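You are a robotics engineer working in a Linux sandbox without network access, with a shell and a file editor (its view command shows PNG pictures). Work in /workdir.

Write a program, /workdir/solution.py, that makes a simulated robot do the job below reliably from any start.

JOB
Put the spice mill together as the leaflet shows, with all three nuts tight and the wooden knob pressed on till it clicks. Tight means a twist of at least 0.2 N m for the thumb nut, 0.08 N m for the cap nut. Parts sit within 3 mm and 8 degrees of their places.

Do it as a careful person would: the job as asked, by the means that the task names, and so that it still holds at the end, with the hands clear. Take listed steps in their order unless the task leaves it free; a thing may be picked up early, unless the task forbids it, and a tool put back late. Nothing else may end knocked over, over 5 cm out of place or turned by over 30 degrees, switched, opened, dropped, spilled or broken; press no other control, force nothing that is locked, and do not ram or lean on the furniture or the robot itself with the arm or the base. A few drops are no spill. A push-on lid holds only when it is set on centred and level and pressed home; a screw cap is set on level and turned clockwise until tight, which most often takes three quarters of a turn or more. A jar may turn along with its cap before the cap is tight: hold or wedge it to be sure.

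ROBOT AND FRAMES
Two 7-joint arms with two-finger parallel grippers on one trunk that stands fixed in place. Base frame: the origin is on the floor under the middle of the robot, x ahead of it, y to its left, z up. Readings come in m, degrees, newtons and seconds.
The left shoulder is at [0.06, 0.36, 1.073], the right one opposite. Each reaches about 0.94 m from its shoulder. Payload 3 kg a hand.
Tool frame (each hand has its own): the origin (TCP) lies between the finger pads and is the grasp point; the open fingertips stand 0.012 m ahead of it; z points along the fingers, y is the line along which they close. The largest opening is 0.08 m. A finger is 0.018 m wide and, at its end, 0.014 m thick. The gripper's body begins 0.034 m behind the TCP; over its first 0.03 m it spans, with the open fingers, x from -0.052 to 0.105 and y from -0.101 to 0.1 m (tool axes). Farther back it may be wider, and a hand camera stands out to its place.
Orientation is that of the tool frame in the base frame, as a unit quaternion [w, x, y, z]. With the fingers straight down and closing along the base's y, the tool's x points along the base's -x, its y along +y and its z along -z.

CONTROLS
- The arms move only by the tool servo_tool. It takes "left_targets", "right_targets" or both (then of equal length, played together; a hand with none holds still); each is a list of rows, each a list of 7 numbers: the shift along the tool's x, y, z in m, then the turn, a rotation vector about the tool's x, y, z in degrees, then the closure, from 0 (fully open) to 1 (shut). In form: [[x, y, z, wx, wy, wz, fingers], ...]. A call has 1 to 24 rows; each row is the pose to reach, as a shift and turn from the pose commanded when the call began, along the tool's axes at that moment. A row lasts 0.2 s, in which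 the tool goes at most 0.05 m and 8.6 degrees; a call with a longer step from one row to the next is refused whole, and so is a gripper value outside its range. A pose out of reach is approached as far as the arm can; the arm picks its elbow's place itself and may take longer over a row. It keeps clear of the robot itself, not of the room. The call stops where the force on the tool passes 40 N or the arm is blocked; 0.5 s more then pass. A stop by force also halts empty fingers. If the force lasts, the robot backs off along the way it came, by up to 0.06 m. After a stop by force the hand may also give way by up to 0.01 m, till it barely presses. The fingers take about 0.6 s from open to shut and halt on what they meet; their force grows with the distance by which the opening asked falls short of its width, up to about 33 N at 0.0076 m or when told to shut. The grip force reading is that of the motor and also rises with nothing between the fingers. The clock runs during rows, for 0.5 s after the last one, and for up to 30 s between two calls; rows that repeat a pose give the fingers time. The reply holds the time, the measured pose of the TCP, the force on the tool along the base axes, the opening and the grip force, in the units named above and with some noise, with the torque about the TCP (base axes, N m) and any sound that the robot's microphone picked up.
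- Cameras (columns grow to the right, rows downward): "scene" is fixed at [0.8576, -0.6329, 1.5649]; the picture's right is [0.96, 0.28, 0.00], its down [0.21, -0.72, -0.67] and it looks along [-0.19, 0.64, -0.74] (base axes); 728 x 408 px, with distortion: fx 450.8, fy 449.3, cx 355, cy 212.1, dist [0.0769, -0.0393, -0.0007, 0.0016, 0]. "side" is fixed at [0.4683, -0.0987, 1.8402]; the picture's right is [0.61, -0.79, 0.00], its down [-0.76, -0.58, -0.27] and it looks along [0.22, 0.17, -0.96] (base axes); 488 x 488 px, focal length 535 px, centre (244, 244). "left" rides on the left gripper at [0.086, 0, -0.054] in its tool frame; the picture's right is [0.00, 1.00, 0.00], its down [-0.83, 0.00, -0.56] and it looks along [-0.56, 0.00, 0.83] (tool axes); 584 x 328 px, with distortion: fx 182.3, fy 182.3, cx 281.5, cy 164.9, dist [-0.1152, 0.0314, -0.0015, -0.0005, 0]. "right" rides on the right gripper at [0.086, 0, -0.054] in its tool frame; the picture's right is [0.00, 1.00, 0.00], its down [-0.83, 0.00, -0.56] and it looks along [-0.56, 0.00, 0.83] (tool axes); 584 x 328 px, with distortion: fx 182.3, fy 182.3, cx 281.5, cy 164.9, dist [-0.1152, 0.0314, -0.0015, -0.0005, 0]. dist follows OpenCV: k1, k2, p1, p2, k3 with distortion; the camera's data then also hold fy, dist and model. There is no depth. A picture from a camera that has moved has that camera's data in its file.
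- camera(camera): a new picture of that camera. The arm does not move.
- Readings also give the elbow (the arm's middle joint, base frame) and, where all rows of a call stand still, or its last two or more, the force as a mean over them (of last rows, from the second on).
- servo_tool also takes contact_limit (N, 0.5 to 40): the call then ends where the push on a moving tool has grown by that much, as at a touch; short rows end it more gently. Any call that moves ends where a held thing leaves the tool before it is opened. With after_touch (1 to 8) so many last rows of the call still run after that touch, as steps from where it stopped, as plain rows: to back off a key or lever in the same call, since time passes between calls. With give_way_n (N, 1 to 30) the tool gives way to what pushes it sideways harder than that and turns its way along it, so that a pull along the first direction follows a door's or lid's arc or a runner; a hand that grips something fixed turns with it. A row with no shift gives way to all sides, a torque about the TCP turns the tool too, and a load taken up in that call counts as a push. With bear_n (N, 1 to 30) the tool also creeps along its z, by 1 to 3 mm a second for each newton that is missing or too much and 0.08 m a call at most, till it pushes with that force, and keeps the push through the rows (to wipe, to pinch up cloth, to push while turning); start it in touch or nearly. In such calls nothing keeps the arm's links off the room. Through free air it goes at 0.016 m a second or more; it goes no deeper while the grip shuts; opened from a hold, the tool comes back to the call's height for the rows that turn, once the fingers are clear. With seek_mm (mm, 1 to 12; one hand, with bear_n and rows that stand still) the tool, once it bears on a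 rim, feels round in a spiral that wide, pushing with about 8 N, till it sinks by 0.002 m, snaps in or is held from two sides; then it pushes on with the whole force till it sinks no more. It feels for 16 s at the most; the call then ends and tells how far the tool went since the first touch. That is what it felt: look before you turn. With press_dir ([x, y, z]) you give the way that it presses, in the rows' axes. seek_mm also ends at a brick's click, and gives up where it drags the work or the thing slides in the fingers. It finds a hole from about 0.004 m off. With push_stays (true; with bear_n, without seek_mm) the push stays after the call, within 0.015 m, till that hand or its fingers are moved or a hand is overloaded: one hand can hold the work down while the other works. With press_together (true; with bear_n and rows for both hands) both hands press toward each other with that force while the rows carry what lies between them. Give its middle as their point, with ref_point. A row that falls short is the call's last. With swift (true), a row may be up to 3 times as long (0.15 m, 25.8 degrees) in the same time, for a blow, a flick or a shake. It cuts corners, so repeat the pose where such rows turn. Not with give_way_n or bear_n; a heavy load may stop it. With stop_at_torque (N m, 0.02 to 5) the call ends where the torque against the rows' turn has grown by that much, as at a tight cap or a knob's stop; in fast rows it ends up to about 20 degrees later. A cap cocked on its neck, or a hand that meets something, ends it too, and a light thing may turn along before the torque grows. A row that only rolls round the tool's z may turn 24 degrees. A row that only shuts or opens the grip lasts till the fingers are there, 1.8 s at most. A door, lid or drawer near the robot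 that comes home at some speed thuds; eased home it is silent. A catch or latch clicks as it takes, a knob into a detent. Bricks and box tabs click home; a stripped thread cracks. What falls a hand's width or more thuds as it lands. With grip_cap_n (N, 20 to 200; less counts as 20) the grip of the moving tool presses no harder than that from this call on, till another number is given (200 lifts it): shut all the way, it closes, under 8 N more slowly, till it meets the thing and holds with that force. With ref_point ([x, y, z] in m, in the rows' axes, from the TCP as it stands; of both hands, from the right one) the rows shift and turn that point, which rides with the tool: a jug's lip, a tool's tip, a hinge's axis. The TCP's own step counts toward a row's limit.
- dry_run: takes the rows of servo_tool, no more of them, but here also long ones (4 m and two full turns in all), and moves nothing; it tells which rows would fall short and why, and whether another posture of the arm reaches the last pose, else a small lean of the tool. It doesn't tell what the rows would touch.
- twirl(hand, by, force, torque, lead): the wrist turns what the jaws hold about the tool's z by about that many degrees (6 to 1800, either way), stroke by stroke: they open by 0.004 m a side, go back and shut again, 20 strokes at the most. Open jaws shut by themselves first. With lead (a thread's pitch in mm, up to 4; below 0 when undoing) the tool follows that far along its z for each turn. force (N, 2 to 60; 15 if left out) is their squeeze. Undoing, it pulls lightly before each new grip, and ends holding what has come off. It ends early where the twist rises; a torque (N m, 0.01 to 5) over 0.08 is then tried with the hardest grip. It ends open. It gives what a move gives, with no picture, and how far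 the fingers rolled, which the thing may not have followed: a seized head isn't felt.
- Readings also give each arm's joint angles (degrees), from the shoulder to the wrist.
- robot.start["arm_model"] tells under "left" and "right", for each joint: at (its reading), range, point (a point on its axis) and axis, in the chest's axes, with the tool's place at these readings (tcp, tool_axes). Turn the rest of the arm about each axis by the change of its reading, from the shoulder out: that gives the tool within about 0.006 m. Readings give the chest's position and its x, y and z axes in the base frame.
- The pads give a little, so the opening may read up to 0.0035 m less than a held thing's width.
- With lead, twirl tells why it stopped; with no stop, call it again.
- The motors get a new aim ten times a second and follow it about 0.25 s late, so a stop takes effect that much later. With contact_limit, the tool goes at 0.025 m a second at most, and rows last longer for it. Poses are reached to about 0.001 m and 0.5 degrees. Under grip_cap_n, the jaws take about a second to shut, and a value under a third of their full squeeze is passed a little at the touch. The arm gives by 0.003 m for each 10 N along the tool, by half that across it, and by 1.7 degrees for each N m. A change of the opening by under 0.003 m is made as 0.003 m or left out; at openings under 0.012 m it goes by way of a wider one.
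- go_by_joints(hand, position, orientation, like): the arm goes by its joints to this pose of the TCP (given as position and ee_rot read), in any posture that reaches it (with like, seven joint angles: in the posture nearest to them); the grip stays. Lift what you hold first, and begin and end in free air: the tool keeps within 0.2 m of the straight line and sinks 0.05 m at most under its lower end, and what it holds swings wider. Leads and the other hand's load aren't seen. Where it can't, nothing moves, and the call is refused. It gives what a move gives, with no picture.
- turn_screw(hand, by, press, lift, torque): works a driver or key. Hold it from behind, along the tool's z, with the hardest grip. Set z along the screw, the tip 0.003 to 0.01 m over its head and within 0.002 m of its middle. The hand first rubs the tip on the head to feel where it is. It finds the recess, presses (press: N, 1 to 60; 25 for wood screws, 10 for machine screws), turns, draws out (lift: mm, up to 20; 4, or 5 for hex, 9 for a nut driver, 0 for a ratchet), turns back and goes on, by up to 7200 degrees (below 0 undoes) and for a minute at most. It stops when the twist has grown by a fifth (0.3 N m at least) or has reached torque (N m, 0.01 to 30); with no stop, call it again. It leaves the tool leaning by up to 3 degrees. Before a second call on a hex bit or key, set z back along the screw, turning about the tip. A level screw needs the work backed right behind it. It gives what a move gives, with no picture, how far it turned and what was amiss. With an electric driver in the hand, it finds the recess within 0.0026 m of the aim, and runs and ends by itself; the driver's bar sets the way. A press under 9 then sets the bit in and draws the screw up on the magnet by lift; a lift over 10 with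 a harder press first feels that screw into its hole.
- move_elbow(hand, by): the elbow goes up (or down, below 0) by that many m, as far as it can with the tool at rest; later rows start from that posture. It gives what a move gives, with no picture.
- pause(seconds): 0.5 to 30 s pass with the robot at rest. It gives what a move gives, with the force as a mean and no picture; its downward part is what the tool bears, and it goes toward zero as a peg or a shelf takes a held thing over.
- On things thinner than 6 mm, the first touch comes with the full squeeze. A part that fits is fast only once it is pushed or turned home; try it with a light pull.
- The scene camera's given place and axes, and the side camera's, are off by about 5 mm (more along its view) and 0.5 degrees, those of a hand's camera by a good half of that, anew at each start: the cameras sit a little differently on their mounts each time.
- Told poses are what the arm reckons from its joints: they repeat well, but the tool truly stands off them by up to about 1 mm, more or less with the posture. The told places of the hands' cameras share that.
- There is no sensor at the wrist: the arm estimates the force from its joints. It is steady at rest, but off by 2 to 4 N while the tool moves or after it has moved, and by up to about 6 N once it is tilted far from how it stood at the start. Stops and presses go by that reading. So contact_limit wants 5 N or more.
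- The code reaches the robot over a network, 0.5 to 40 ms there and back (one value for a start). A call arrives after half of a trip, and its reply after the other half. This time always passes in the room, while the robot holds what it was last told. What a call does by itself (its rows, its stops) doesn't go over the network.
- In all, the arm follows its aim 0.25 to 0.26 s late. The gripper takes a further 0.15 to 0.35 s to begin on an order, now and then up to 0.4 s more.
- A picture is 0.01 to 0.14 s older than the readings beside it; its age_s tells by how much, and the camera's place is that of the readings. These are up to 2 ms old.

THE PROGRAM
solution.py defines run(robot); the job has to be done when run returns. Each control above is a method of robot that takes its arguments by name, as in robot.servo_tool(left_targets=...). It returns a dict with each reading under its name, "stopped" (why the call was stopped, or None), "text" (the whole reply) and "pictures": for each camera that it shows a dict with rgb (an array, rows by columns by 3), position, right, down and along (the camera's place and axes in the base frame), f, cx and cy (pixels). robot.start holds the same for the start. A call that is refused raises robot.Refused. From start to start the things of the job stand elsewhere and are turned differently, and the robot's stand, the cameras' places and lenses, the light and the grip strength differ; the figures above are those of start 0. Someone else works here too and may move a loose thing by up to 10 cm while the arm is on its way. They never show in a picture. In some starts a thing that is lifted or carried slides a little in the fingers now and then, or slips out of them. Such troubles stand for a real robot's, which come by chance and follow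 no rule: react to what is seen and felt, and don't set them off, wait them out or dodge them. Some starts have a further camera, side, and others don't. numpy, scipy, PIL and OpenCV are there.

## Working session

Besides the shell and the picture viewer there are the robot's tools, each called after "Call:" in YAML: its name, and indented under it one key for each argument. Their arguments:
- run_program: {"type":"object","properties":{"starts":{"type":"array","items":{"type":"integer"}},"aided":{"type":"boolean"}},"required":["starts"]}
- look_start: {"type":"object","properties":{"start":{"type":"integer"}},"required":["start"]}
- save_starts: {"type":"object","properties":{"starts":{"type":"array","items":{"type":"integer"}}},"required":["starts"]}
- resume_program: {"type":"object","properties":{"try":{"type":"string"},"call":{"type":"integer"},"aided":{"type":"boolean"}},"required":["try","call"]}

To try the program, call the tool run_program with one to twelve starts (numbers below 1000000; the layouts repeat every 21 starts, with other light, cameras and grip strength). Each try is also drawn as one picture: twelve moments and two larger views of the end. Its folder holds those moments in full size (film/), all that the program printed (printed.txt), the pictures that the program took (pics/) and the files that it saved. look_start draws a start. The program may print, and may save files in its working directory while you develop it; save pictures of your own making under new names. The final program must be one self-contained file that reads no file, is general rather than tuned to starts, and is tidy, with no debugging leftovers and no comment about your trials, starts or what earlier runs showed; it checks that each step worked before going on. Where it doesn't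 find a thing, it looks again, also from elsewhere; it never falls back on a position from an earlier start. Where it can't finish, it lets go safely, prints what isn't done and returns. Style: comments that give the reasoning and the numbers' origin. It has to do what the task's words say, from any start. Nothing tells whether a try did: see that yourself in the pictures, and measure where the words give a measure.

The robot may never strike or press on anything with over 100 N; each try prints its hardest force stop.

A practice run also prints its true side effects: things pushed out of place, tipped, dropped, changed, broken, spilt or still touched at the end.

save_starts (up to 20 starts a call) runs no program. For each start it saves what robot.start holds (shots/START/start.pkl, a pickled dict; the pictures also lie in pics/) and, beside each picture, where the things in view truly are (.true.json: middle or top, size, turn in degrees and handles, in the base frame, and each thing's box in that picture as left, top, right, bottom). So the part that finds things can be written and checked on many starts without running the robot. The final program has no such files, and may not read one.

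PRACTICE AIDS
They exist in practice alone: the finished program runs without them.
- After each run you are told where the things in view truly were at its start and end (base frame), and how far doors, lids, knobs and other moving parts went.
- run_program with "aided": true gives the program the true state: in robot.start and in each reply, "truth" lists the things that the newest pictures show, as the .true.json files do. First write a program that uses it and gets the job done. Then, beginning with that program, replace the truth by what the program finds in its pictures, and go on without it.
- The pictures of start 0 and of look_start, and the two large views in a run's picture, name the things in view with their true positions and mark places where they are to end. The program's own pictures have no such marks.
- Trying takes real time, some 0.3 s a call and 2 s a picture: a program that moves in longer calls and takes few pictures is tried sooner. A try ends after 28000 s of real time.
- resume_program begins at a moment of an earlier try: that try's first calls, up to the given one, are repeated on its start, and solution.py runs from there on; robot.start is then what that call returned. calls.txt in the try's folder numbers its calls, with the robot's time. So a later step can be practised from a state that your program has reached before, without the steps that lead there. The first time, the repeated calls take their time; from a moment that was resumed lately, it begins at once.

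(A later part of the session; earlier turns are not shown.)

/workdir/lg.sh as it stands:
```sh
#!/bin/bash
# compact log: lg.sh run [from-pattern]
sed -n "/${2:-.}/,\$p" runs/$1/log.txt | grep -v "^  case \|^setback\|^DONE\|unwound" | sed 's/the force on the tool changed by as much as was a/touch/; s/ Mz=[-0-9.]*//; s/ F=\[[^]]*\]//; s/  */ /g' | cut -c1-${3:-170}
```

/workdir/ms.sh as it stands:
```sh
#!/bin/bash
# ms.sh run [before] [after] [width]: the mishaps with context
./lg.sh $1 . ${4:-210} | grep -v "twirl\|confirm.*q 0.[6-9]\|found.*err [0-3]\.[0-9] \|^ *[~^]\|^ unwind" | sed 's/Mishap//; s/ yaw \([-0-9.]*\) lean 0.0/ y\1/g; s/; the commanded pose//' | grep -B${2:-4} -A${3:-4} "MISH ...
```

View /workdir/o.png

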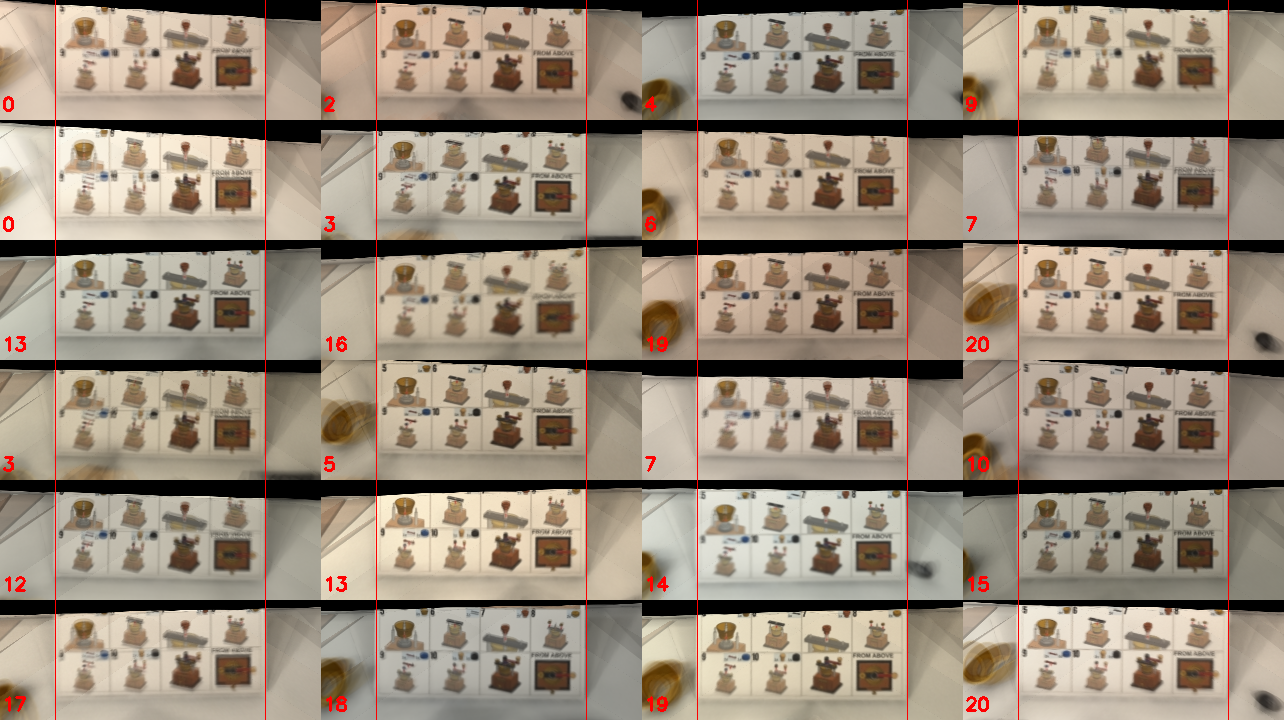

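```bash
cd /workdir; for s in 49 55 57 59 60 61 62 56; do echo "== $s"; ./ms.sh 034_start$s 2 3 170 | grep -v "^ *found\|^--" | head -22 | cut -c1-170; done; grep -c unwind runs/034*/log.txt | tr '\n' ' '
```

```text
== 49
plan bush at [784.6 -59.7 740. ] y0.0: right cost 1.9 tilt 15->15 wind 40->10 goal [730. -40. 740.] y-30.0 t=342
 grasped t=359 p=[783.3 -60.4 766.9] w=22.8 g=40.1 23.4
MISHAP ('the right arm was held up on its way, or lost its load') ['t=363 p=[758.2 -50.9 822.5] w=0.0 g=31.1 the held thing left the tool ']
 truth bush [776. -55. 739.] tilt 17 | in case [150. -12. -1.] 29
#102 survey t=399 cpu=52 {}
 #112 examined bush 0.86 [776.1 -51. 740. ] y0.0[err 1.1 0d tilt 0]
 grasped t=461 p=[ 825.7 -130.5 757.2] w=25.7 g=40.1 26
 !! right <genexpr><play<<genexpr><move<follow<go t=469 p=[628.3 212. 882.1] w=15.5 g=0.0 the held thing left the tool {'heard': 'thud'} [33.0, 54.1, 
MISHAP ('the right arm was held up on its way, or lost its load') ["t=469 p=[628.3 212. 882.1] w=15.5 g=0.0 the held thing left the tool {'heard
 truth bridge [631. 241. 740.] tilt 2 | in case [-146. -157. 0.] -5
#125 survey t=506 cpu=75 {}
 #139 examined bridge 0.91 [631.7 240.4 740. ] y85.2[err 0.8 0d tilt 0]
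plan crank at [607.9 35.9 740. ] y-70.3: left cost 3.7 tilt 10->10 wind 80->50 goal [787.5 95.5 912. ] y-99.7 t=1126
 grasped t=1144 p=[608.5 35.2 756.1] w=22.4 g=40.1 23.4
MISHAP ('the left arm was held up on its way, or lost its load') ['t=1148 p=[608.2 35.8 868.1] w=0.0 g=31.8 the held thing left the tool ']
 truth crank [607.4 59.4 740. ] tilt 0 | in case [ 35.6 -180.6 0. ] 16
#222 survey t=1188 cpu=96 {}
 #227 examined crank 0.84 [608.6 59.6 740. ] y-74.5[err 1.2 -1d tilt 0]
== 55
plan hopper at [776.2 405. 740. ] y0.0: left cost 0.2 tilt 43->43 wind 10->10 goal [650. 260. 740.] y0.0 t=215
 #51 confirm hopper moved [-1.5 9.6] 0.0 lean 0 q 0.08
MISHAP ('the hopper is not where it was') ['t=222 p=[781.2 366.9 825.2] w=20.1 g=0.1 ']
#53 survey t=262 cpu=55 {}
plan cone at [814.6 324.2 740. ] y19.6: None
 grasped t=475 p=[748.4 -90.9 766.1] w=23.0 g=22.1 23.4
 rake t=462 p=[ 610.2 -429.7 1090.3] w=33.1 g=0.0 50 4.73
MISHAP ('the bridge could not be drawn nearer') ['t=503 p=[ 856.3 -132. 801.1] w=60.0 g=0.1 ']
#123 survey t=538 cpu=77 {}
plan bridge at [ 825. -127.1 740. ] y104.8: None
 rake t=525 p=[ 609.9 -429.9 1089.9] w=80.0 g=0.1 20 1.9
== 57
 grasped t=289 p=[679.5 345.2 766.1] w=45.0 g=25.3 44.6
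 !! left <genexpr><play<<genexpr><move<follow<go t=293 p=[678.4 345.6 963.8] w=0.0 g=19.5 the held thing left the tool {'heard': 'thud'} [16.4, 18.1, 
MISHAP ('the left arm was held up on its way, or lost its load') ["t=293 p=[678.4 345.6 963.8] w=0.0 g=19.5 the held thing left the tool {'heard
 truth ring [680. 330. 740.] tilt 1 | in case [-243.1 72.3 0. ] -56
#72 survey t=334 cpu=56 {}
 #86 examined ring 0.70 [679.2 330.1 740. ] y66.2[err 0.8 -1d tilt 0]
 insert t=1096 p=[756.8 88.6 929.3] w=22.6 g=24.9 touch crank 0.11 [0. 0. 0.] 0
 #200 inspect crank high 5.5 lean 14 q 0.92
MISHAP ('the crank is not down on its place') ['t=1103 p=[631.6 80. 980.1] w=28.5 g=0.2 ']
#202 survey t=1141 cpu=94 {'crank': (756, 86, 894, 13)}
 #205 inspect crank high 7.1 lean 14 q 0.79
plan crank at [754.5 88.8 919.1] y-114.3: left cost 2.3 tilt 0->0 wind 36->34 goal [754.5 88.8 912. ] y-115.7 t=1146
== 59
 #84 confirm bridge moved [0.3 0.5] -0.0 lean 0 q 1.00
 grasped t=328 p=[ 838.3 -153.1 756.7] w=25.6 g=37.9 26
MISHAP ('the bridge was held up or lost') ['t=329 p=[ 838.6 -153. 781.6] w=0.0 g=29.8 the held thing left the tool ']
 truth bridge [ 839. -126. 740.] tilt 0 | in case [186.6 95. 0. ] 4
#88 survey t=366 cpu=55 {}
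 #98 examined bridge 0.92 [ 839.7 -127.1 740. ] y79.8[err 1.3 -0d tilt 0]
== 60
 grasped t=387 p=[768.4 -86.1 757.1] w=27.0 g=29.2 27.8
 rake t=238 p=[ 609.6 -430.1 1090. ] w=35.7 g=0.1 50 3.34
MISHAP ('the bridge could not be drawn nearer') ['t=415 p=[ 844.5 -103.2 802.7] w=59.7 g=0.0 ']
#98 survey t=452 cpu=66 {}
plan bridge at [ 818.1 -102.4 740. ] y89.7: None
plan bridge at [ 818.1 -102.4 740. ] y89.7: right cost 13.1 tilt 0->0 wind -270->-10 goal [ 790. -100. 740.] y-10.3 t=452
== 61
 !! left <genexpr><play<<genexpr><move<follow<go t=154 p=[656.8 144.8 959.6] w=59.8 g=22.9 {'left hand out of reach, approached as far as the arm can': 'row 4 (row 4: joi
 !! left <genexpr><play<<genexpr><move<follow<go t=154 p=[656.2 144.6 962.3] w=59.8 g=23.2 {'left hand out of reach, approached as far as the arm can': 'row 1 (row 1: joi
MISHAP Refused('it found no way there; nothing moved') ["t=154 p=[656.2 144.6 962.3] w=59.8 g=23.2 {'left hand out of reach, approached as far as the arm can': 'row 1 (ro
 truth drawer [661.7 145.7 933. ] tilt 0 | in case [-100.1 -58. 193. ] -17
#33 survey t=203 cpu=45 {}
 #51 examined drawer 0.76 [675.5 231.2 740. ] y-89.0[err 1.6 -0d tilt 0]
== 62
 truth case [774. 83. 740.] tilt 0 | in case [0. 0. 0.] 0
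plan drawer at [609.7 242.4 740. ] y-103.6: right cost 2.5 tilt 45->45 wind -14->-10 goal [709.5 95. 754. ] y-100.4 t=137
MISHAP Refused('it found no way there; nothing moved') ['t=148 p=[ 685.1 -165.7 1068.9] w=74.9 g=0.1 ']
#26 survey t=181 cpu=55 {}
plan drawer at [609.5 242.9 740. ] y-103.6: right cost 2.5 tilt 45->45 wind -14->-11 goal [709.5 96.1 754. ] y-100.6 t=181
 #43 confirm drawer moved [ 1.2 -2. ] -0.3 lean 0 q 0.58
plan cone at [849.3 281.3 740. ] y31.3: left cost 9.6 tilt 42->42 wind -34->26 goal [790. 360. 740.] y91.3 t=272
plan cone at [848.8 280.1 740. ] y45.3: None
MISHAP ('the cone could not be moved') ['t=281 p=[843.9 285.4 808.6] w=41.0 g=0.0 ']
#74 survey t=320 cpu=68 {}
plan cone at [849.5 281.1 740. ] y46.4: None
plan cone at [849.5 281.1 740. ] y46.4: left cost 9.6 tilt 42->42 wind -34->26 goal [790. 360. 740.] y106.4 t=320
== 56
plan cone at [770.2 290.2 740. ] y47.5: left cost 5.2 tilt 42->42 wind 252->72 goal [690. 260. 740.] y-132.5 t=291
 #64 confirm cone moved [-0.6 -0.2] 0.0 lean 0 q 0.50
MISHAP ('the cone is not where it was') ['t=299 p=[771.3 295.5 760.8] w=42.0 g=0.1 ']
#66 survey t=342 cpu=67 {}
plan cone at [770.5 289.4 740. ] y67.0: left cost 6.9 tilt 42->42 wind 252->-9 goal [736.5 49.6 830. ] y166.2 t=342
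plan cone at [770.8 289.7 740. ] y111.1: left cost 6.9 tilt 42->42 wind 251->6 goal [736.5 49.6 830. ] y-133.8 t=357
 #85 confirm cone moved [-0.2 -0. ] 0.0 lean 0 q 0.43
MISHAP ('the cone is not where it was') ['t=363 p=[772.3 295.8 760.8] w=42.0 g=0.2 ']
#89 survey t=404 cpu=73 {}
plan cone at [770.4 289.3 740. ] y117.8: left cost 6.2 tilt 42->42 wind 253->1 goal [736.4 49.4 830. ] y-133.8 t=404
plan cone at [770.6 290. 740. ] y129.6: left cost 7.0 tilt 42->42 wind 255->-9 goal [736.4 49.4 830. ] y-133.8 t=420
plan thumb nut at [ 729.9 -140.7 740. ] y10.0: left cost 0.9 tilt 25->25 wind -20->-4 goal [740. 99.3 896. ] y26.2 t=688
 grasped t=711 p=[ 728.3 -142.8 758.8] w=26.0 g=38.4 26.8
MISHAP ('the thumb nut was held up or lost') ['t=712 p=[ 728.6 -142.4 783.7] w=0.0 g=27.4 the held thing left the tool ']
 truth thumb nut [ 723. -145. 740.] tilt 0 | in case [194.5 -0.4 0. ] 18
 truth second thumb nut [ 723. -145. 740.] tilt 0 | in case [194.5 -0.4 0. ] 18
#186 survey t=755 cpu=101 {}
 truth crank [738.6 48.8 899. ] tilt 10 | in case [ 1.1 1.7 159. ] 10
plan cap nut at [ 931.4 -225.2 740. ] y0.0: None
MISHAP ('no hand can get at the cap nut') ['t=1334 p=[612.7 48. 980.3] w=28.8 g=0.0 ']
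#260 survey t=1374 cpu=120 {'crank': (739, 49, 899, 10)}
plan cap nut at [ 931.6 -224.7 740. ] y0.0: None
runs/034_start45/log.txt:1 runs/034_start47/log.txt:0 runs/034_start49/log.txt:5 runs/034_start52/log.txt:3 runs/034_start54/log.txt:19 runs/034_start55/log.txt:2 runs/034_start56/log.txt:6 runs/034_start57/log.txt:9 runs/034_start59/log.txt:0 runs/034_start60/log.txt:1 runs/034_start61/log.txt:6 runs/034_start62/log.txt:4 
```

```bash
cd /workdir && ls && wc -l src/*.py && cat mk.sh y1.py && cat dv.py
```

```text
ba.py
base0.py
crop.py
crop2.py
d1.py
d2.py
d3.py
dev.py
dims.py
dims2.py
ds.py
dv.py
e1.py
e2.py
e3.py
e4.py
e5.py
e_.py
ed.py
emb.py
leaflets.pkl
lg.sh
lib.py
mk.sh
mont.py
ms.sh
o.png
o1.txt
o2.png
o2.txt
ov.py
pics
rect.py
runs
shots
solution.py
src
src_033
src_v1
src_v2
start0
sv.py
t1.py
t10.py
t11.py
t12.py
t2.py
t3.py
t4.py
t5.py
t6.py
t7.py
t8.py
t9.py
tf.py
tmp
tplan.py
tplan2.py
tv.py
x1.py
x10.py
x11.py
x12.py
x2.py
x3.py
x4.py
x5.py
x6.py
x7.py
x8.py
x9.py
xb.py
xc.py
y1.py
y2.py
y3.py
   232 src/a_geom.py
    43 src/b_models.py
   203 src/c_view.py
   143 src/d_arm.py
   227 src/e_plan.py
   124 src/f_find.py
   108 src/g_bench.py
   228 src/h_eyes.py
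   225 src/i_hands.py
   342 src/j_job.py
  1875 total
#!/bin/bash
cd /workdir; cat src/[a-y]_*.py > lib.py

main=run
def run(robot):
    AIDED[0]='truth' in robot.start
    try: main(robot)
    except Exception: print(traceback.format_exc())
    builtins.print(open('log.txt').read().splitlines()[-1][:300], '| mishaps', open('log.txt').read().count('MISHAP'))

# ---------- dev harness ----------
import json, pickle, time, traceback
NAMES={'mill case':('case',(0,0,0)),'spice drawer':('drawer',(0,-28,0)),'mill shaft':('shaft',(0,0,0)),'cone burr':('cone',(0,0,0)),'ring burr':('ring',(0,0,0)),
 'brass hopper':('hopper',(0,0,0)),'iron bridge':('bridge',(0,0,0)),'bronze bush':('bush',(0,0,0)),'spacer ring':('spacer',(0,0,0)),'crank arm':('crank',(-42,0,0)),
 'thumb nut':('thumb nut',(0,0,0)),'cap nut':('cap nut',(0,0,0)),'wooden knob':('knob',(0,0,0)),'shaft holder':('holder',(0,0,0)),'mill leaflet':('leaflet',(0,0,0))}
ORDER=['drawer','shaft','cone','ring','hopper','bridge','bush','thumb nut','second thumb nut','spacer','crank','cap nut','knob']
def truth(*rs):
    T={}; seen=set()
    for r in rs:
      for t in r.get('truth') or []:
        k=(t['name'],tuple(t['centre']))
        if t['name'] in NAMES and k not in seen:
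            seen.add(k); n,off=NAMES[t['name']]
            P=Pose.upright([t['centre'][0]*1000,t['centre'][1]*1000,t['foot_top_z'][0]*1000],t['yaw'])@Pose(off); P.tilt=t['tilt']; P.top=t['foot_top_z'][1]*1000; P.raw=t
            T['second '+n if n in T and n=='thumb nut' else n]=P
    return T
def show(P): return f"{P.p.round(1)} yaw {P.yaw:.1f} lean {P.lean:.1f}"
def keep(v,name):
    pickle.dump({k:(dict(p=x.p,R=x.R) if isinstance(x,Pose) else x) for k,x in v.__dict__.items() if k not in('smooth','cache','tones')}|{'rgb':v.rgb.astype(np.uint8)},open(name+'.pkl','wb'))
def loadv(name):
    d=pickle.load(open(name if name.endswith('.pkl') else name+'.pkl','rb')); v=View.__new__(View)
    for k,x in d.items(): setattr(v,k,Pose(x['p'],x['R']) if isinstance(x,dict) else x)
    v.rgb=v.rgb.astype(np.float32); v.smooth=cv2.GaussianBlur(v.rgb,(0,0),0.6); return v
def overlay(v,items,name,s=3):
    im=cv2.resize(v.rgb.astype(np.uint8),None,fx=s,fy=s,interpolation=cv2.INTER_CUBIC)
    for sh,pose in items:
        t=Trace(v,sh,pose,3,[i for i in items if i[0] is not sh])
        if len(t.points)==0: continue
        f,w=t.peaks(1.0)
        for (a,b),k in zip((t.pixels+0.5)*s-0.5,w*(abs(f)<1)): cv2.circle(im,(int(round(a)),int(round(b))),1,(0,255,0) if k>0.2 else (255,0,255),-1)
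    cv2.imwrite(name+'.png',im[...,::-1])
Arm.squeeze=property(lambda a:a.read("grasp_force")); Arm.force=property(lambda a:np.array(a.reply.get(f"{a.name}_mean force",a.read("wrist_force"))))
def state(a):
    r=a.reply; stop=(r['stopped'] or '').split(':',1)[-1][:50]
    extra={k:v for k,v in r.items() if not k.startswith(('left_','right_','chest','stop')) and k not in('t','text','pictures','truth','arm_model') and 'allow a turn' not in k}
    return f"t={r['t']:.0f} p={a.pose.p.round(1)} F={a.force.round(1)} Mz={a.read('moment')[2]:.2f} w={a.width:.1f} g={a.squeeze} {stop} {extra or ''}"
COUNT=[0]; TRUE={}
def err(job,p,pose):
    G=min((TRUE[k] for k in TRUE if k.endswith(p.name.replace('second ',''))),key=lambda G:flat(G.p-pose.p),default=None)
    return '' if G is None else f"[err {flat(G.p-pose.p):.1f} {wrap(pose.yaw-G.yaw,p.period) if p.period>10 else 0:.0f}d tilt {G.tilt}]"
def note(self,what,*x):
    COUNT[0]+=1; n=COUNT[0]
    if what=='plan':
        p,q=x; print(f"plan {p.name} at {show(p.pose)}:",q and f"{q.arm.name} cost {q.cost:.1f} tilt {180-(p.pose@q.grip).lean:.0f}->{180-(q.goal@q.grip).lean:.0f} wind {q.arm.winding(p.pose@q.grip):.0f}->{q.arm.winding(q.goal@q.grip):.0f} goal {show(q.goal)} t={max(a.reply['t'] for a in self.arms):.0f}")
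    elif what=='confirm':
        v,p,pose,q=x; print(f"  #{n} confirm {p.name} moved {(pose.p-p.pose.p)[:2].round(1)} {wrap(pose.yaw-p.pose.yaw):.1f} lean {pose.lean:.0f} q {q:.2f}"); v.meta=(p.name,pose.p,pose.R,p.pose.p,p.pose.R); keep(v,f"v{n:03d}_confirm_{p.name}")
    elif what=='sight':
        v,a,pose,q,slid,sq=x; p0=a.pose@a.held; print(f"  #{n} sight {a.load.name} moved {(pose.p-p0.p).round(1)} {wrap(pose.yaw-p0.yaw):.1f} q {q:.2f} | slid {(slid.p-p0.p).round(1)} q {sq:.2f} w={a.width:.1f}")
        v.meta=(a.load.name,p0.p,p0.R,self.case.pose.p,self.case.pose.R); keep(v,f"v{n:03d}_sight_{a.load.name}")
    elif what=='mount':
        a,case,q=x; print('mount',a.name,a.mount.p.round(2),Rotation.from_matrix(a.mount.R).as_rotvec(degrees=True).round(2),show(case),round(q,2))
    elif what=='survey':
        for i,v in enumerate(x[0]): keep(v,f"v{n:03d}_sv{i}")
        TRUE.clear(); TRUE.update(alltruth(self.robot,'left','scene','side')); print(f"#{n} survey t={max(a.reply['t'] for a in self.arms):.0f} cpu={time.process_time():.0f}",{k:(*P.p.round().astype(int).tolist(),P.tilt) for k,P in TRUE.items() if P.tilt>5 and k!='leaflet'})
        pickle.dump({k:(P.p,P.R,P.raw) for k,P in TRUE.items()},open(f"v{n:03d}_truth.pkl",'wb'))
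    elif what=='found':
        p,m,pose=x; print(f"  found {p.name} {m:.2f}",pose and show(pose)+err(self,p,pose))
    elif what=='examined':
        p,m,pose,V=x; TRUE.update(alltruth(self.robot,self.working[0].name)); print(f"  #{n} examined {p.name} {m:.2f}",pose and show(pose)+err(self,p,pose))
        for i,v in enumerate(V): v.meta=(p.name,*((pose.p,pose.R) if pose else ())); keep(v,f"v{n:03d}_ex{i}")
    elif what=='inspect':
        v,p,pose,high,q=x; print(f"  #{n} inspect {p.name} high {high:.1f} lean {pose.lean:.0f} q {q:.2f}"); v.meta=(p.name,pose.p,pose.R); keep(v,f"v{n:03d}_inspect_{p.name}")
    elif what=='mishap':
        print('MISHAP',repr(x[0]),[state(a) for a in self.working]); 
        if not isinstance(x[0],(Mishap,self.robot.Refused)): print(traceback.format_exc())
        for a in self.working:
            keep(a.look(),f"v{n:03d}_mishap_{a.name}")
            if a.load: tell(self,a.load.name,cams=(a.name,'scene','side'))
    elif what=='done':
        print('DONE',x[0][0],f"t={max(a.reply['t'] for a in self.arms):.0f}")
        if AIDED[0]: tell(self,x[0][2].name if len(x[0])>2 else 'case',*(('shaft','cone') if 'crank' in x[0][0] and 'turn' in x[0][0] else ()),cams=('scene',))
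        hook(self,x[0])
    else:
        print(' ',what,*[state(i) if isinstance(i,Arm) else i.name if isinstance(i,Part) else show(i) if isinstance(i,Pose) else np.round(i,2) if isinstance(i,(float,np.ndarray)) else i for i in x])
Bench.note=note; AIDED=[False]
def hook(job,step): pass
def alltruth(robot,*cams):
    rs=[]
    for c in cams or ('scene','side'):
        try: rs.append(robot.camera(camera=c))
        except robot.Refused: pass
    return truth(*rs)
def tell(job,*names,cams=()):
    T=alltruth(job.robot,*cams)
    for n in names:
        for m in T:
            if m.endswith(n.replace('second ','')):
                P=T[m]; C=T.get('case',job.case.pose); print('    truth',m,P.p.round(1),'tilt',P.tilt,'| in case',(C.inverse()@P).p.round(1),round(wrap(P.yaw-C.yaw)))
    return T

_servo=Arm.servo
def servo(self,rows,**o):
    ok=_servo(self,rows,**o); r=self.reply
    if self.short or 'passed' in str(r['stopped']) or 'blocked' in str(r['stopped']) or 'thud' in str(r.get('heard')):
        print('  !!',self.name,'<'.join(f.name for f in traceback.extract_stack()[-7:-1][::-1]),state(self),self.read('joint angles'))
    return ok
Arm.servo=servo
import builtins
LOG=[]
def print(*a,**k):
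    if not LOG: LOG.append(open('log.txt','w'))
    builtins.print(*a,file=LOG[0],flush=True)
```

```bash
cd /workdir && cat src/a_geom.py src/b_models.py src/c_view.py
```

```text
import itertools
from functools import cached_property

import cv2
import numpy as np
from scipy.ndimage import binary_fill_holes, map_coordinates, maximum_filter
from scipy.optimize import least_squares
from scipy.spatial import Delaunay, cKDTree
from scipy.spatial.transform import Rotation

# Lengths are millimetres and angles degrees throughout; only class Arm speaks metres to the robot.
X, Y, Z = np.eye(3)


def turn(axis, degrees):
    return Rotation.from_rotvec(np.asarray(axis, float) * degrees, degrees=True).as_matrix()


def heading(degrees):
    return np.array([np.cos(np.radians(degrees)), np.sin(np.radians(degrees)), 0.0])


def bearing(vector):
    return float(np.degrees(np.arctan2(vector[1], vector[0])))


def wrap(degrees, period=360.0):
    return (degrees + period / 2) % period - period / 2


def flat(vector):
    return float(np.hypot(vector[0], vector[1]))


def unit(vectors):
    return vectors / (np.linalg.norm(vectors, axis=-1, keepdims=True) + 1e-12)


class Pose:
    """A rigid placement: rotation R and origin p."""

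    def __init__(self, p=(0, 0, 0), R=np.eye(3)):
        self.p, self.R = np.array(p, float), np.array(R, float)

    @staticmethod
    def upright(p, yaw=0.0):
        return Pose(p, turn(Z, yaw))

    def __matmul__(self, other):
        return Pose(self.p + self.R @ other.p, self.R @ other.R)

    def __call__(self, points):
        return np.asarray(points, float) @ self.R.T + self.p

    def inverse(self):
        return Pose(-self.R.T @ self.p, self.R.T)

    def shifted(self, by):
        return Pose(self.p + by, self.R)

    def turned(self, axis, degrees, about=None):
        about, R = self.p if about is None else about, turn(axis, degrees)
        return Pose(about + R @ (self.p - about), R @ self.R)

    def angle_to(self, other):
        return float(np.degrees(Rotation.from_matrix(self.R.T @ other.R).magnitude()))

    def toward(self, other, share):
        spin = Rotation.from_matrix(self.R.T @ other.R).as_rotvec() * share
        return Pose(self.p + (other.p - self.p) * share, self.R @ Rotation.from_rotvec(spin).as_matrix())

    @property
    def yaw(self):
        return bearing(self.R[:, 0])

    @property
    def lean(self):
        return float(np.degrees(np.arccos(np.clip(self.R[2, 2], -1, 1))))


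class Round:
    """An upright cylinder or cone from z0 to z1, of diameter d0 below and d1 above."""

    def __init__(self, d0, z0, z1, d1=None, at=(0, 0), cut=False):
        self.r0, self.r1 = d0 / 2, (d0 if d1 is None else d1) / 2
        self.z0, self.z1, self.at, self.cut = z0, z1, np.array([*at, 0.0]), cut

    def depth(self, points):
        """How far points lie outside (below 0: inside), roughly."""
        z = points[..., 2]
        radius = self.r0 + (self.r1 - self.r0) * np.clip((z - self.z0) / (self.z1 - self.z0), 0, 1)
        out = np.hypot(points[..., 0] - self.at[0], points[..., 1] - self.at[1]) - radius
        return np.maximum(out, np.maximum(self.z0 - z, z - self.z1))

    def creases(self, step):
        for radius, z in ((self.r0, self.z0), (self.r1, self.z1)):
            angle = np.linspace(0, 2 * np.pi, max(12, int(2 * np.pi * radius / step)), endpoint=False)
            out = np.c_[np.cos(angle), np.sin(angle), 0 * angle]
            yield self.at + out * radius + Z * z, np.cross(Z, out)

    def outlines(self, eye, step):
        """The two lines along which sight rays from eye graze the side."""
        eye = eye - self.at
        radius = self.r0 + (self.r1 - self.r0) * (eye[2] - self.z0) / (self.z1 - self.z0)
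        if abs(radius) < flat(eye):
            for side in (-1, 1):
                out = heading(bearing(eye) + side * np.degrees(np.arccos(radius / flat(eye))))
                yield segment(self.at + out * self.r0 + Z * self.z0, self.at + out * self.r1 + Z * self.z1, step)


class Prism:
    """An upright prism over a convex polygon whose corners run anticlockwise."""

    def __init__(self, corners, z0, z1, cut=False):
        self.corners, self.z0, self.z1, self.cut = np.array(corners, float), z0, z1, cut
        along = unit(np.roll(self.corners, -1, 0) - self.corners)
        self.normals = np.c_[along[:, 1], -along[:, 0]]
        self.offsets = (self.normals * self.corners).sum(1)

    def depth(self, points):
        out = np.maximum(self.z0 - points[..., 2], points[..., 2] - self.z1)
        for (nx, ny), offset in zip(self.normals, self.offsets):
            out = np.maximum(out, points[..., 0] * nx + points[..., 1] * ny - offset)
        return out

    def creases(self, step):
        for a, b in zip(self.corners, np.roll(self.corners, -1, 0)):
            yield segment([*a, self.z0], [*b, self.z0], step)
            yield segment([*a, self.z1], [*b, self.z1], step)
            yield segment([*a, self.z0], [*a, self.z1], step)

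    def outlines(self, eye, step):
        return ()


def segment(a, b, step):
    a, b = np.array(a, float), np.array(b, float)
    count = max(2, int(np.linalg.norm(b - a) / step))
    return a + np.outer((np.arange(count) + 0.5) / count, b - a), np.tile(unit(b - a), (count, 1))


def box(x0, x1, y0, y1, z0, z1, cut=False):
    return Prism([(x0, y0), (x1, y0), (x1, y1), (x0, y1)], z0, z1, cut)


def hexagon(across_flats, z0, z1, cut=False):
    """A hexagon with two flats facing along x, as on all keyed parts of the mill."""
    return Prism([heading(30 + 60 * k)[:2] * across_flats / np.sqrt(3) for k in range(6)], z0, z1, cut)


class Shape:
    """A solid made by adding and cutting pieces in turn, with the edges that a camera can see on it."""

    def __init__(self, *pieces, step=1.2):
        self.pieces, self.step = pieces, step
        points, tangents = (np.vstack(c) for c in zip(*(c for p in pieces for c in p.creases(step))))
        # The share of a small circle round an edge that lies in the solid tells a sharp crease from
        # a shallow one, and both from lines that are buried or in the air.
        a = unit(np.cross(tangents, [0.3, 0.2, 1.0]))
        angle = (np.arange(24)[:, None, None] + 0.37) * np.pi / 12
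        ring = points + 0.3 * (a * np.cos(angle) + np.cross(tangents, a) * np.sin(angle))
        share = (self.depth(ring) < 0).mean(0)
        real = (share > 0.05) & (share < 0.95) & (abs(share - 0.5) > 0.03)
        self.points, self.tangents, self.sharp = points[real], tangents[real], abs(share[real] - 0.5) > 0.15
        self.low, self.high = self.points.min(0), self.points.max(0)
        self.radius = float(np.hypot(*self.points[:, :2].T).max())
        # Points 4 mm apart all over the surface, and across its openings.
        grid = np.stack(np.meshgrid(*(np.arange(a - 1, b + 3, 4.0) for a, b in zip(self.low, self.high))), -1).reshape(-1, 3)
        grid = grid[abs(self.depth(grid)) <= 2]
        slope = unit(np.stack([self.depth(grid + 0.05 * e) - self.depth(grid - 0.05 * e) for e in (X, Y, Z)], 1))
        self.skin = np.vstack([grid - slope * self.depth(grid)[:, None], self.points[::2]])

    def depth(self, points):
        out = np.full(points.shape[:-1], 1e6)
        for piece in self.pieces:
            out = np.maximum(out, -piece.depth(points)) if piece.cut else np.minimum(out, piece.depth(points))
        return out

    @cached_property
    def corners(self):
        """For each added piece, points whose hull it is."""
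        return [np.vstack([line for line, _ in piece.creases(self.step)]) for piece in self.pieces if not piece.cut]

    @cached_property
    def walls(self):
        """The skin without the points that lie across openings."""
        return self.skin[(self.depth(self.skin + np.array(list(itertools.product((-0.4, 0.4), repeat=3)))[:, None]) < 0).any(0)]

    @cached_property
    def middle(self):
        """The centre of gravity."""
        grid = self.low + (self.high - self.low) * (np.indices((40, 40, 40)).reshape(3, -1).T + 0.5) / 40
        return grid[self.depth(grid) < 0].mean(0)

    def blocks(self, points, eye, margin=-0.12):
        """Whether the solid, grown by margin, stands between each of points and eye."""
        rays = unit(eye - points) + 1e-9
        ends = (np.stack([self.low - 2 - margin, self.high + 2 + margin])[:, None] - points) / rays
        near = np.maximum(ends.min(0).max(1), 0.5)
        far = np.minimum(ends.max(0).min(1), np.linalg.norm(eye - points, axis=1))
        blocked, crossing = np.zeros(len(points), bool), far > near
        steps = near[crossing] + (far - near)[crossing] * np.linspace(0, 1, 48)[:, None] ** 1.7
        blocked[crossing] = (self.depth(points[crossing] + steps[..., None] * rays[crossing]) < margin).any(0)
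        return blocked

    def edges(self, eye):
        """Points and tangents of the sharp creases and the outlines that are seen from eye."""
        behind = self.points + unit(self.points - eye) * np.array([0.5, 1.5])[:, None, None]
        wanted = self.sharp | (self.depth(behind) > 0).all(0)
        points, tangents = [self.points[wanted]], [self.tangents[wanted]]
        for piece in self.pieces:
            if not piece.cut:
                for line, along in piece.outlines(eye, self.step):
                    bare = abs(self.depth(line)) < 0.05
                    points.append(line[bare])
                    tangents.append(along[bare])
        points, tangents = np.vstack(points), np.vstack(tangents)
        seen = ~self.blocks(points, eye)
        return points[seen], tangents[seen]


def rests(shape, period):
    """The ways in which shape can lie on a table, least tilted first, as poses with its middle over the origin."""
    found, points = [], shape.points - shape.middle
    for toward in range(0, min(period, 271), 90):
        turns = [turn(Y, tilt) @ turn(Z, -toward) for tilt in range(-8, 189)]
        height = np.array([-(points @ R[2]).min() for R in turns])
        # A rest is a least height of the middle, which a tilt of 8 degrees either way raises by a hundredth or more.
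        found += [Pose(Z * height[i] - turns[i] @ shape.middle, turns[i]) for i in range(8, 189)
                  if height[i] == height[i - 8:i + 9].min() and min(height[i - 8], height[i + 8]) > 1.011 * height[i]]
    found.sort(key=lambda rest: rest.lean)
    return [rest for i, rest in enumerate(found) if all(rest.R[2] @ other.R[2] < 0.97 for other in found[:i])]


def lathe(*profile):
    """Pieces of a turned body from (diameter, height) pairs, bottom to top."""
    return [Round(d0, z0, z1, d1) for (d0, z0), (d1, z1) in zip(profile, profile[1:]) if z1 > z0]


def bore(diameter, z0, z1, top=None, at=(0, 0)):
    return Round(diameter, z0 - 0.01, z1 + 0.01, top, at, cut=True)


TABLE = 740.0
STUDS = (-50.0, 50.0)
CASE = Shape(box(-74.5, 74.5, -64.5, 64.5, 0, 14), box(-63, 63, -52, 52, 14, 84),
             box(-27.9, 27.9, -52.01, 40, 14, 52.6, cut=True), Round(62, 84, 93), hexagon(46.1, 84, 93.01, cut=True),
             bore(34, 60, 84), Round(16, 60, 80), bore(10, 60, 80),
             *(Round(d, z0, z1, at=(x, 0)) for x in STUDS for d, z0, z1 in ((11.8, 84, 140), (5.6, 140, 160))), step=2)
HOLDER = Shape(box(-30, 30, -30, 30, 0, 26), bore(10, 7, 26), step=1.5)
SHAFT = Shape(Round(9.4, 0, 19), Round(16, 19, 23), hexagon(10, 23, 40.6), Round(9.4, 40.6, 110.5),
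              hexagon(7.9, 110.5, 120.8), Round(5.6, 120.8, 130.5))
SHAFT_TOP = Shape(Round(9.4, 106, 110.5), hexagon(7.9, 110.5, 120.8), Round(5.6, 120.8, 130.5), step=0.4)
DRAWER = Shape(box(-26, 26, 0, 83, 0, 36), box(-22.7, 22.7, 3.5, 80.2, 1.5, 36.01, cut=True),
               box(-29.5, 29.5, -8.8, 0, 0, 43), box(-7.9, 7.9, -25.5, -16.2, 19, 24), step=2)
CONE = Shape(Round(29, 0, 24, 20.5), hexagon(10.6, -0.01, 24.01, cut=True), step=0.8)
RING = Shape(hexagon(44.6, 0, 21.3), bore(34.4, 0, 21.3, 33.3))
HOPPER = Shape(Round(59.6, 0, 12), Round(59.6, 12, 41.7, 82.3), bore(53.4, 12, 41.7, 76.1), bore(40.7, 0, 12), step=2)
BRIDGE = Shape(box(-62.8, 62.8, -13, 13, 0, 10), bore(17, 0, 10), *(bore(7.2, 0, 10, at=(x, 0)) for x in STUDS))
BUSH = Shape(Round(15.5, 0, 10), Round(23.8, 10, 20), bore(10.1, 0, 20))
NUT = Shape(Round(15.5, 0, 5), Round(26.8, 5, 15), bore(6.4, 0, 15))
SPACER = Shape(Round(27.8, 0, 12), bore(10.4, 0, 12))
CRANK = Shape(Round(24.3, 0, 10), box(0, 85, -6.2, 6.2, 0, 8.3), Round(19.5, 0, 10, at=(85, 0)),
              Round(5.5, 10, 26, at=(85, 0)), hexagon(8.6, -0.01, 10.01, cut=True))
CAP = Shape(*lathe((26.2, 0), (26.2, 16), (21.6, 19.3), (10, 21)))
KNOB = Shape(*lathe((18.8, 0), (18.8, 17), (25.8, 21.5), (25.8, 30.5), (21, 32.5), (12, 34)))
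LEAFLET, LEAFLET_LEAN = Shape(box(-210, 210, 0, 4, 0, 306), step=5), 30

FINGER = Shape(box(-9, 9, 0, 14.5, -9, 12), box(-10, 10, 2, 20, -22, -6), box(-11, 11, 6, 27, -36, -18), step=3)
PALM = Shape(box(-20, 20, -101, 101, -60, -34), step=8)
CAMERA = Pose([86, 0, -54], np.c_[[0, 1, 0], [-0.8271, 0, -0.5621], [-0.5621, 0, 0.8271]])


def hand_pieces(width):
    return [(PALM, Pose()), (FINGER, Pose(Y * width / 2)), (FINGER, Pose.upright(-Y * width / 2, 180))]


def grown(mask, pixels):
    return cv2.dilate(mask, cv2.getStructuringElement(cv2.MORPH_ELLIPSE, (2 * pixels + 1,) * 2))


class View:
    """One picture with its camera. mount corrects the told place of the camera; tool and width say where the hand was."""

    def __init__(self, picture, mount=None, tool=None, width=0.0):
        self.rgb = np.asarray(picture["rgb"], np.float32)
        left, _, right = np.linalg.svd(np.c_[picture["right"], picture["down"], picture["along"]])
        self.told = Pose(np.asarray(picture["position"]) * 1000, left @ right)
        self.camera = self.told @ (mount or Pose())
        self.focal = np.array([picture["f"], picture.get("fy", picture["f"])], float)
        self.centre = np.array([picture["cx"], picture["cy"]], float)
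        self.dist = np.array(picture.get("dist", np.zeros(5)), float)
        self.tool, self.width = tool, width
        self.smooth = cv2.GaussianBlur(self.rgb, (0, 0), 0.6)

    def project(self, points, camera=None):
        local = (camera or self.camera).inverse()(points)
        x, y = (local[..., i] / np.maximum(local[..., 2], 1.0) for i in (0, 1))
        k1, k2, p1, p2, k3 = self.dist
        r2 = np.minimum(x * x + y * y, 6.0)  # the lens polynomial holds only within the picture
        scale = 1 + r2 * (k1 + r2 * (k2 + r2 * k3))
        bent = np.stack([x * scale + 2 * p1 * x * y + p2 * (r2 + 2 * x * x),
                         y * scale + 2 * p2 * x * y + p1 * (r2 + 2 * y * y)], -1)
        return bent * self.focal + self.centre

    def shows(self, points, hiding=(), border=4):
        """Which points lie in the picture, clear of the hand and of the (shape, pose) pairs in hiding."""
        pixel = self.project(points)
        ok = (pixel > border).all(-1) & (pixel < np.array(self.rgb.shape[1::-1]) - 1 - border).all(-1)
        if self.tool is not None:
            hiding = [*hiding, *((shape, self.tool @ pose) for shape, pose in hand_pieces(self.width))]
        for shape, pose in hiding:
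            local = pose.inverse()
            ok[ok] = ~shape.blocks(local(points[ok]), local(self.camera.p), margin=1.0)
        return ok

    def worth(self, points):
        """Near and steep views tell most about things on the table; 1 is straight down from 300 mm."""
        rays = self.camera.p - points
        return (300 * rays[..., 2] / (rays ** 2).sum(-1)) ** 2

    def silhouette(self, shape, pose):
        mask = np.zeros(self.rgb.shape[:2], np.uint8)
        for corners in shape.corners:
            pixels = np.clip(self.project(pose(corners)), -3000, 3000)
            cv2.fillConvexPoly(mask, cv2.convexHull(np.rint(pixels * 8).astype(np.int32)), 1, shift=3)
        return mask

    def uncovered(self, hiding):
        """1 where the picture shows neither the hand nor one of the (shape, pose) pairs in hiding."""
        hand = [(shape, self.tool @ pose) for shape, pose in hand_pieces(self.width)]
        return 1 - np.float32(grown(np.max([self.silhouette(*thing) for thing in (*hand, *hiding)], axis=0), 1))

    @cached_property
    def tones(self):
        """Each pixel's hue, saturation and brightness against the table, which is the brightest large surface."""
        least = self.smooth.min(2)
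        low, high = np.percentile(least, (70, 95))
        white = np.median(self.smooth[(least >= low) & (least <= high)], axis=0)
        rgb = np.float32(self.smooth * white.mean() / white)
        hsv = cv2.cvtColor(rgb, cv2.COLOR_RGB2HSV)
        # Closing wipes out dark parts, up to 45 pixels wide, and keeps the arms' broad shadows.
        table = cv2.morphologyEx(cv2.medianBlur(np.uint8(np.clip(rgb.min(2), 0, 255)), 9), cv2.MORPH_CLOSE, np.ones((45, 45), np.uint8))
        return hsv[..., 0], hsv[..., 1], rgb.mean(2) / (cv2.blur(np.float32(table), (15, 15)) + 1)

    def colours(self, pixels):
        return np.stack([map_coordinates(self.smooth[..., c], [pixels[..., 1], pixels[..., 0]], order=1, mode="nearest")
                         for c in range(3)], -1)


class Trace:
    """The edges of a shape as one view should show them, with the picture's contrast across each."""

    STEP = 0.5  # pixels between samples across an edge

    def __init__(self, view, shape, pose, span, hiding=()):
        points, tangents = shape.edges(pose.inverse()(view.camera.p))
        seen = view.shows(pose(points), hiding)
        points, tangents = points[seen], tangents[seen]
        pixels = view.project(pose(points))
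        along = view.project(pose(points + tangents)) - pixels
        # An edge that points at the camera has no direction in the picture.
        broad = np.linalg.norm(along, axis=1) * np.linalg.norm(pose(points) - view.camera.p, axis=1) > 0.25 * view.focal[0]
        self.view, self.points, self.pixels, along = view, points[broad], pixels[broad], unit(along[broad])
        self.normals = np.c_[-along[:, 1], along[:, 0]]
        self.offsets = np.arange(-span, span + 0.01, self.STEP)
        across = np.arange(-span - 0.5, span + 0.51, self.STEP)[:, None] * self.normals[:, None]
        colour = sum(view.colours((self.pixels + side * along)[:, None] + across) for side in (-0.9, 0, 0.9)) / 3
        # Contrast counts relative to brightness, so that edges in the shade weigh as much as lit ones.
        level = colour.mean((1, 2))[:, None] + 40
        self.contrast = np.linalg.norm(colour[:, 2:] - colour[:, :-2], axis=2) / level

    def shift(self, pose, camera=None):
        """How many pixels each edge moves across itself when the shape takes another pose."""
        return ((self.view.project(pose(self.points), camera) - self.pixels) * self.normals).sum(1)

    def support(self, shifts):
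        """The summed edge evidence, at most 1 a point, for each row of shifts."""
        index = np.rint((shifts - self.offsets[0]) / self.STEP).astype(int)
        inside = (index >= 0) & (index < len(self.offsets))
        evidence = self.contrast / (self.contrast + 0.12)
        return (evidence[np.arange(len(self.points)), np.clip(index, 0, len(self.offsets) - 1)] * inside).sum(-1)

    def peaks(self, spread):
        """The offset of the likeliest real edge for each point, and a weight that is 0 where there is none."""
        c, rows = self.contrast, np.arange(len(self.points))
        is_peak = (c[:, 1:-1] >= c[:, :-2]) & (c[:, 1:-1] > c[:, 2:])
        merit = is_peak * c[:, 1:-1] * np.exp(-0.5 * (self.offsets[1:-1] / spread) ** 2)
        best = merit.argmax(1) + 1
        before, top, after = c[rows, best - 1], c[rows, best], c[rows, best + 1]
        found = self.offsets[best] + self.STEP * 0.5 * (before - after) / np.minimum(before - 2 * top + after, -1e-9)
        weight = (merit.max(1) > 0) * np.clip((top - 0.03) / 0.15, 0, 1)
        return np.where(weight > 0, found, 0.0), weight


def displaced(pose, freedoms, amounts):
    """pose moved by amounts along freedoms: ("slide", direction, reach) or ("spin", axis, reach, centre)."""
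    moved = pose
    for (kind, axis, _, *centre), amount in zip(freedoms, amounts):
        moved = moved.shifted(axis * amount) if kind == "slide" else moved.turned(axis, amount, *centre)
    return moved


def on_top(reach, yaw_reach=None):
    """The freedoms of a thing that stands upright."""
    return [("slide", X, reach), ("slide", Y, reach)] + ([] if yaw_reach is None else [("spin", Z, yaw_reach)])


def fit(views, shape, pose, freedoms, hiding=()):
    """Fit shape to the edges in views, starting from pose.

    Each freedom is first searched on a grid as far as its reach, then all are refined together.
    Returns the pose and the share of the expected edges that were found within a pixel of it.
    """
    def linear(traces):
        return [np.stack([t.shift(displaced(pose, freedoms, 0.1 * e)) / 0.1 for e in np.eye(len(freedoms))], 1) for t in traces]

    def trace(span):
        return [t for t in (Trace(v, shape, pose, span, hiding) for v in views) if len(t.points) > 5]

    reach = np.array([f[2] for f in freedoms], float)
    traces = trace(3)
    if traces and reach.any():
        rates = np.max([np.percentile(abs(j), 90, axis=0) for j in linear(traces)], axis=0)
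        traces = trace(min(30, int(np.linalg.norm(rates * reach)) + 2))
        # One grid step moves the edges by about a pixel.
        axes = [np.linspace(-r, r, 2 * min(int(np.ceil(r * rate)), 10) + 1) for r, rate in zip(reach, rates)]
        grid = np.array(list(itertools.product(*axes)))
        score = sum(np.concatenate([t.support(part @ j.T) for part in np.array_split(grid, len(grid) // 500 + 1)])
                    for t, j in zip(traces, linear(traces)))
        pose = displaced(pose, freedoms, grid[np.argmax(score)])
    quality = 0.0
    for spread in (1.5, 1.0, 0.8):
        traces = trace(3)
        if not traces:
            return pose, 0.0
        slopes = np.vstack(linear(traces))
        found, weight = (np.concatenate(c) for c in zip(*(t.peaks(spread) for t in traces)))
        amounts = np.zeros(len(freedoms))
        for _ in range(6):
            w = weight / (1 + ((found - slopes @ amounts) / (0.5 * spread)) ** 2)
            amounts = np.linalg.solve((slopes.T * w) @ slopes + 0.05 * np.eye(len(freedoms)), (slopes.T * w) @ found)
        pose = displaced(pose, freedoms, amounts)
        quality = float(((abs(found - slopes @ amounts) < 1.0) * np.minimum(1, 3 * weight)).mean())
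    return pose, quality


def fit_best(view, shape, guesses, freedoms, hiding=()):
    """The best of the fits from several guesses. Faint edges, such as a hexagon's, are matched only from close by."""
    return max((fit([view], shape, guess, freedoms, hiding) for guess in guesses), key=lambda found: found[1])


def fit_mount(views, mount, shape, pose, spreads):
    """Where a hand's camera truly sits, from views of one standing shape; edges are sought within each of spreads in turn.

    Returns the mount (the true camera in the told camera's axes), the shape's pose and the share of edges found.
    """
    for view in views:
        view.camera = view.told @ mount

    def moved(amounts):
        step = Pose(amounts[:3], Rotation.from_rotvec(amounts[3:6], degrees=True).as_matrix())
        return mount @ step, displaced(pose, on_top(0, 0), amounts[6:])

    for spread in spreads:
        traces = [Trace(view, shape, pose, int(2 * spread) + 2) for view in views]
        traces = [trace for trace in traces if len(trace.points) > 5]
        found, weight = (np.concatenate(c) for c in zip(*(t.peaks(spread) for t in traces)))

        def misses(amounts):
            camera, place = moved(amounts)
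            return weight * (np.concatenate([t.shift(place, t.view.told @ camera) for t in traces]) - found)

        best = least_squares(misses, np.zeros(9), loss="cauchy", f_scale=0.5 * spread)
        mount, pose = moved(best.x)
        for view in views:
            view.camera = view.told @ mount
    return mount, pose, float(((abs(best.fun) < 1) * np.minimum(1, 3 * weight)).mean())
```

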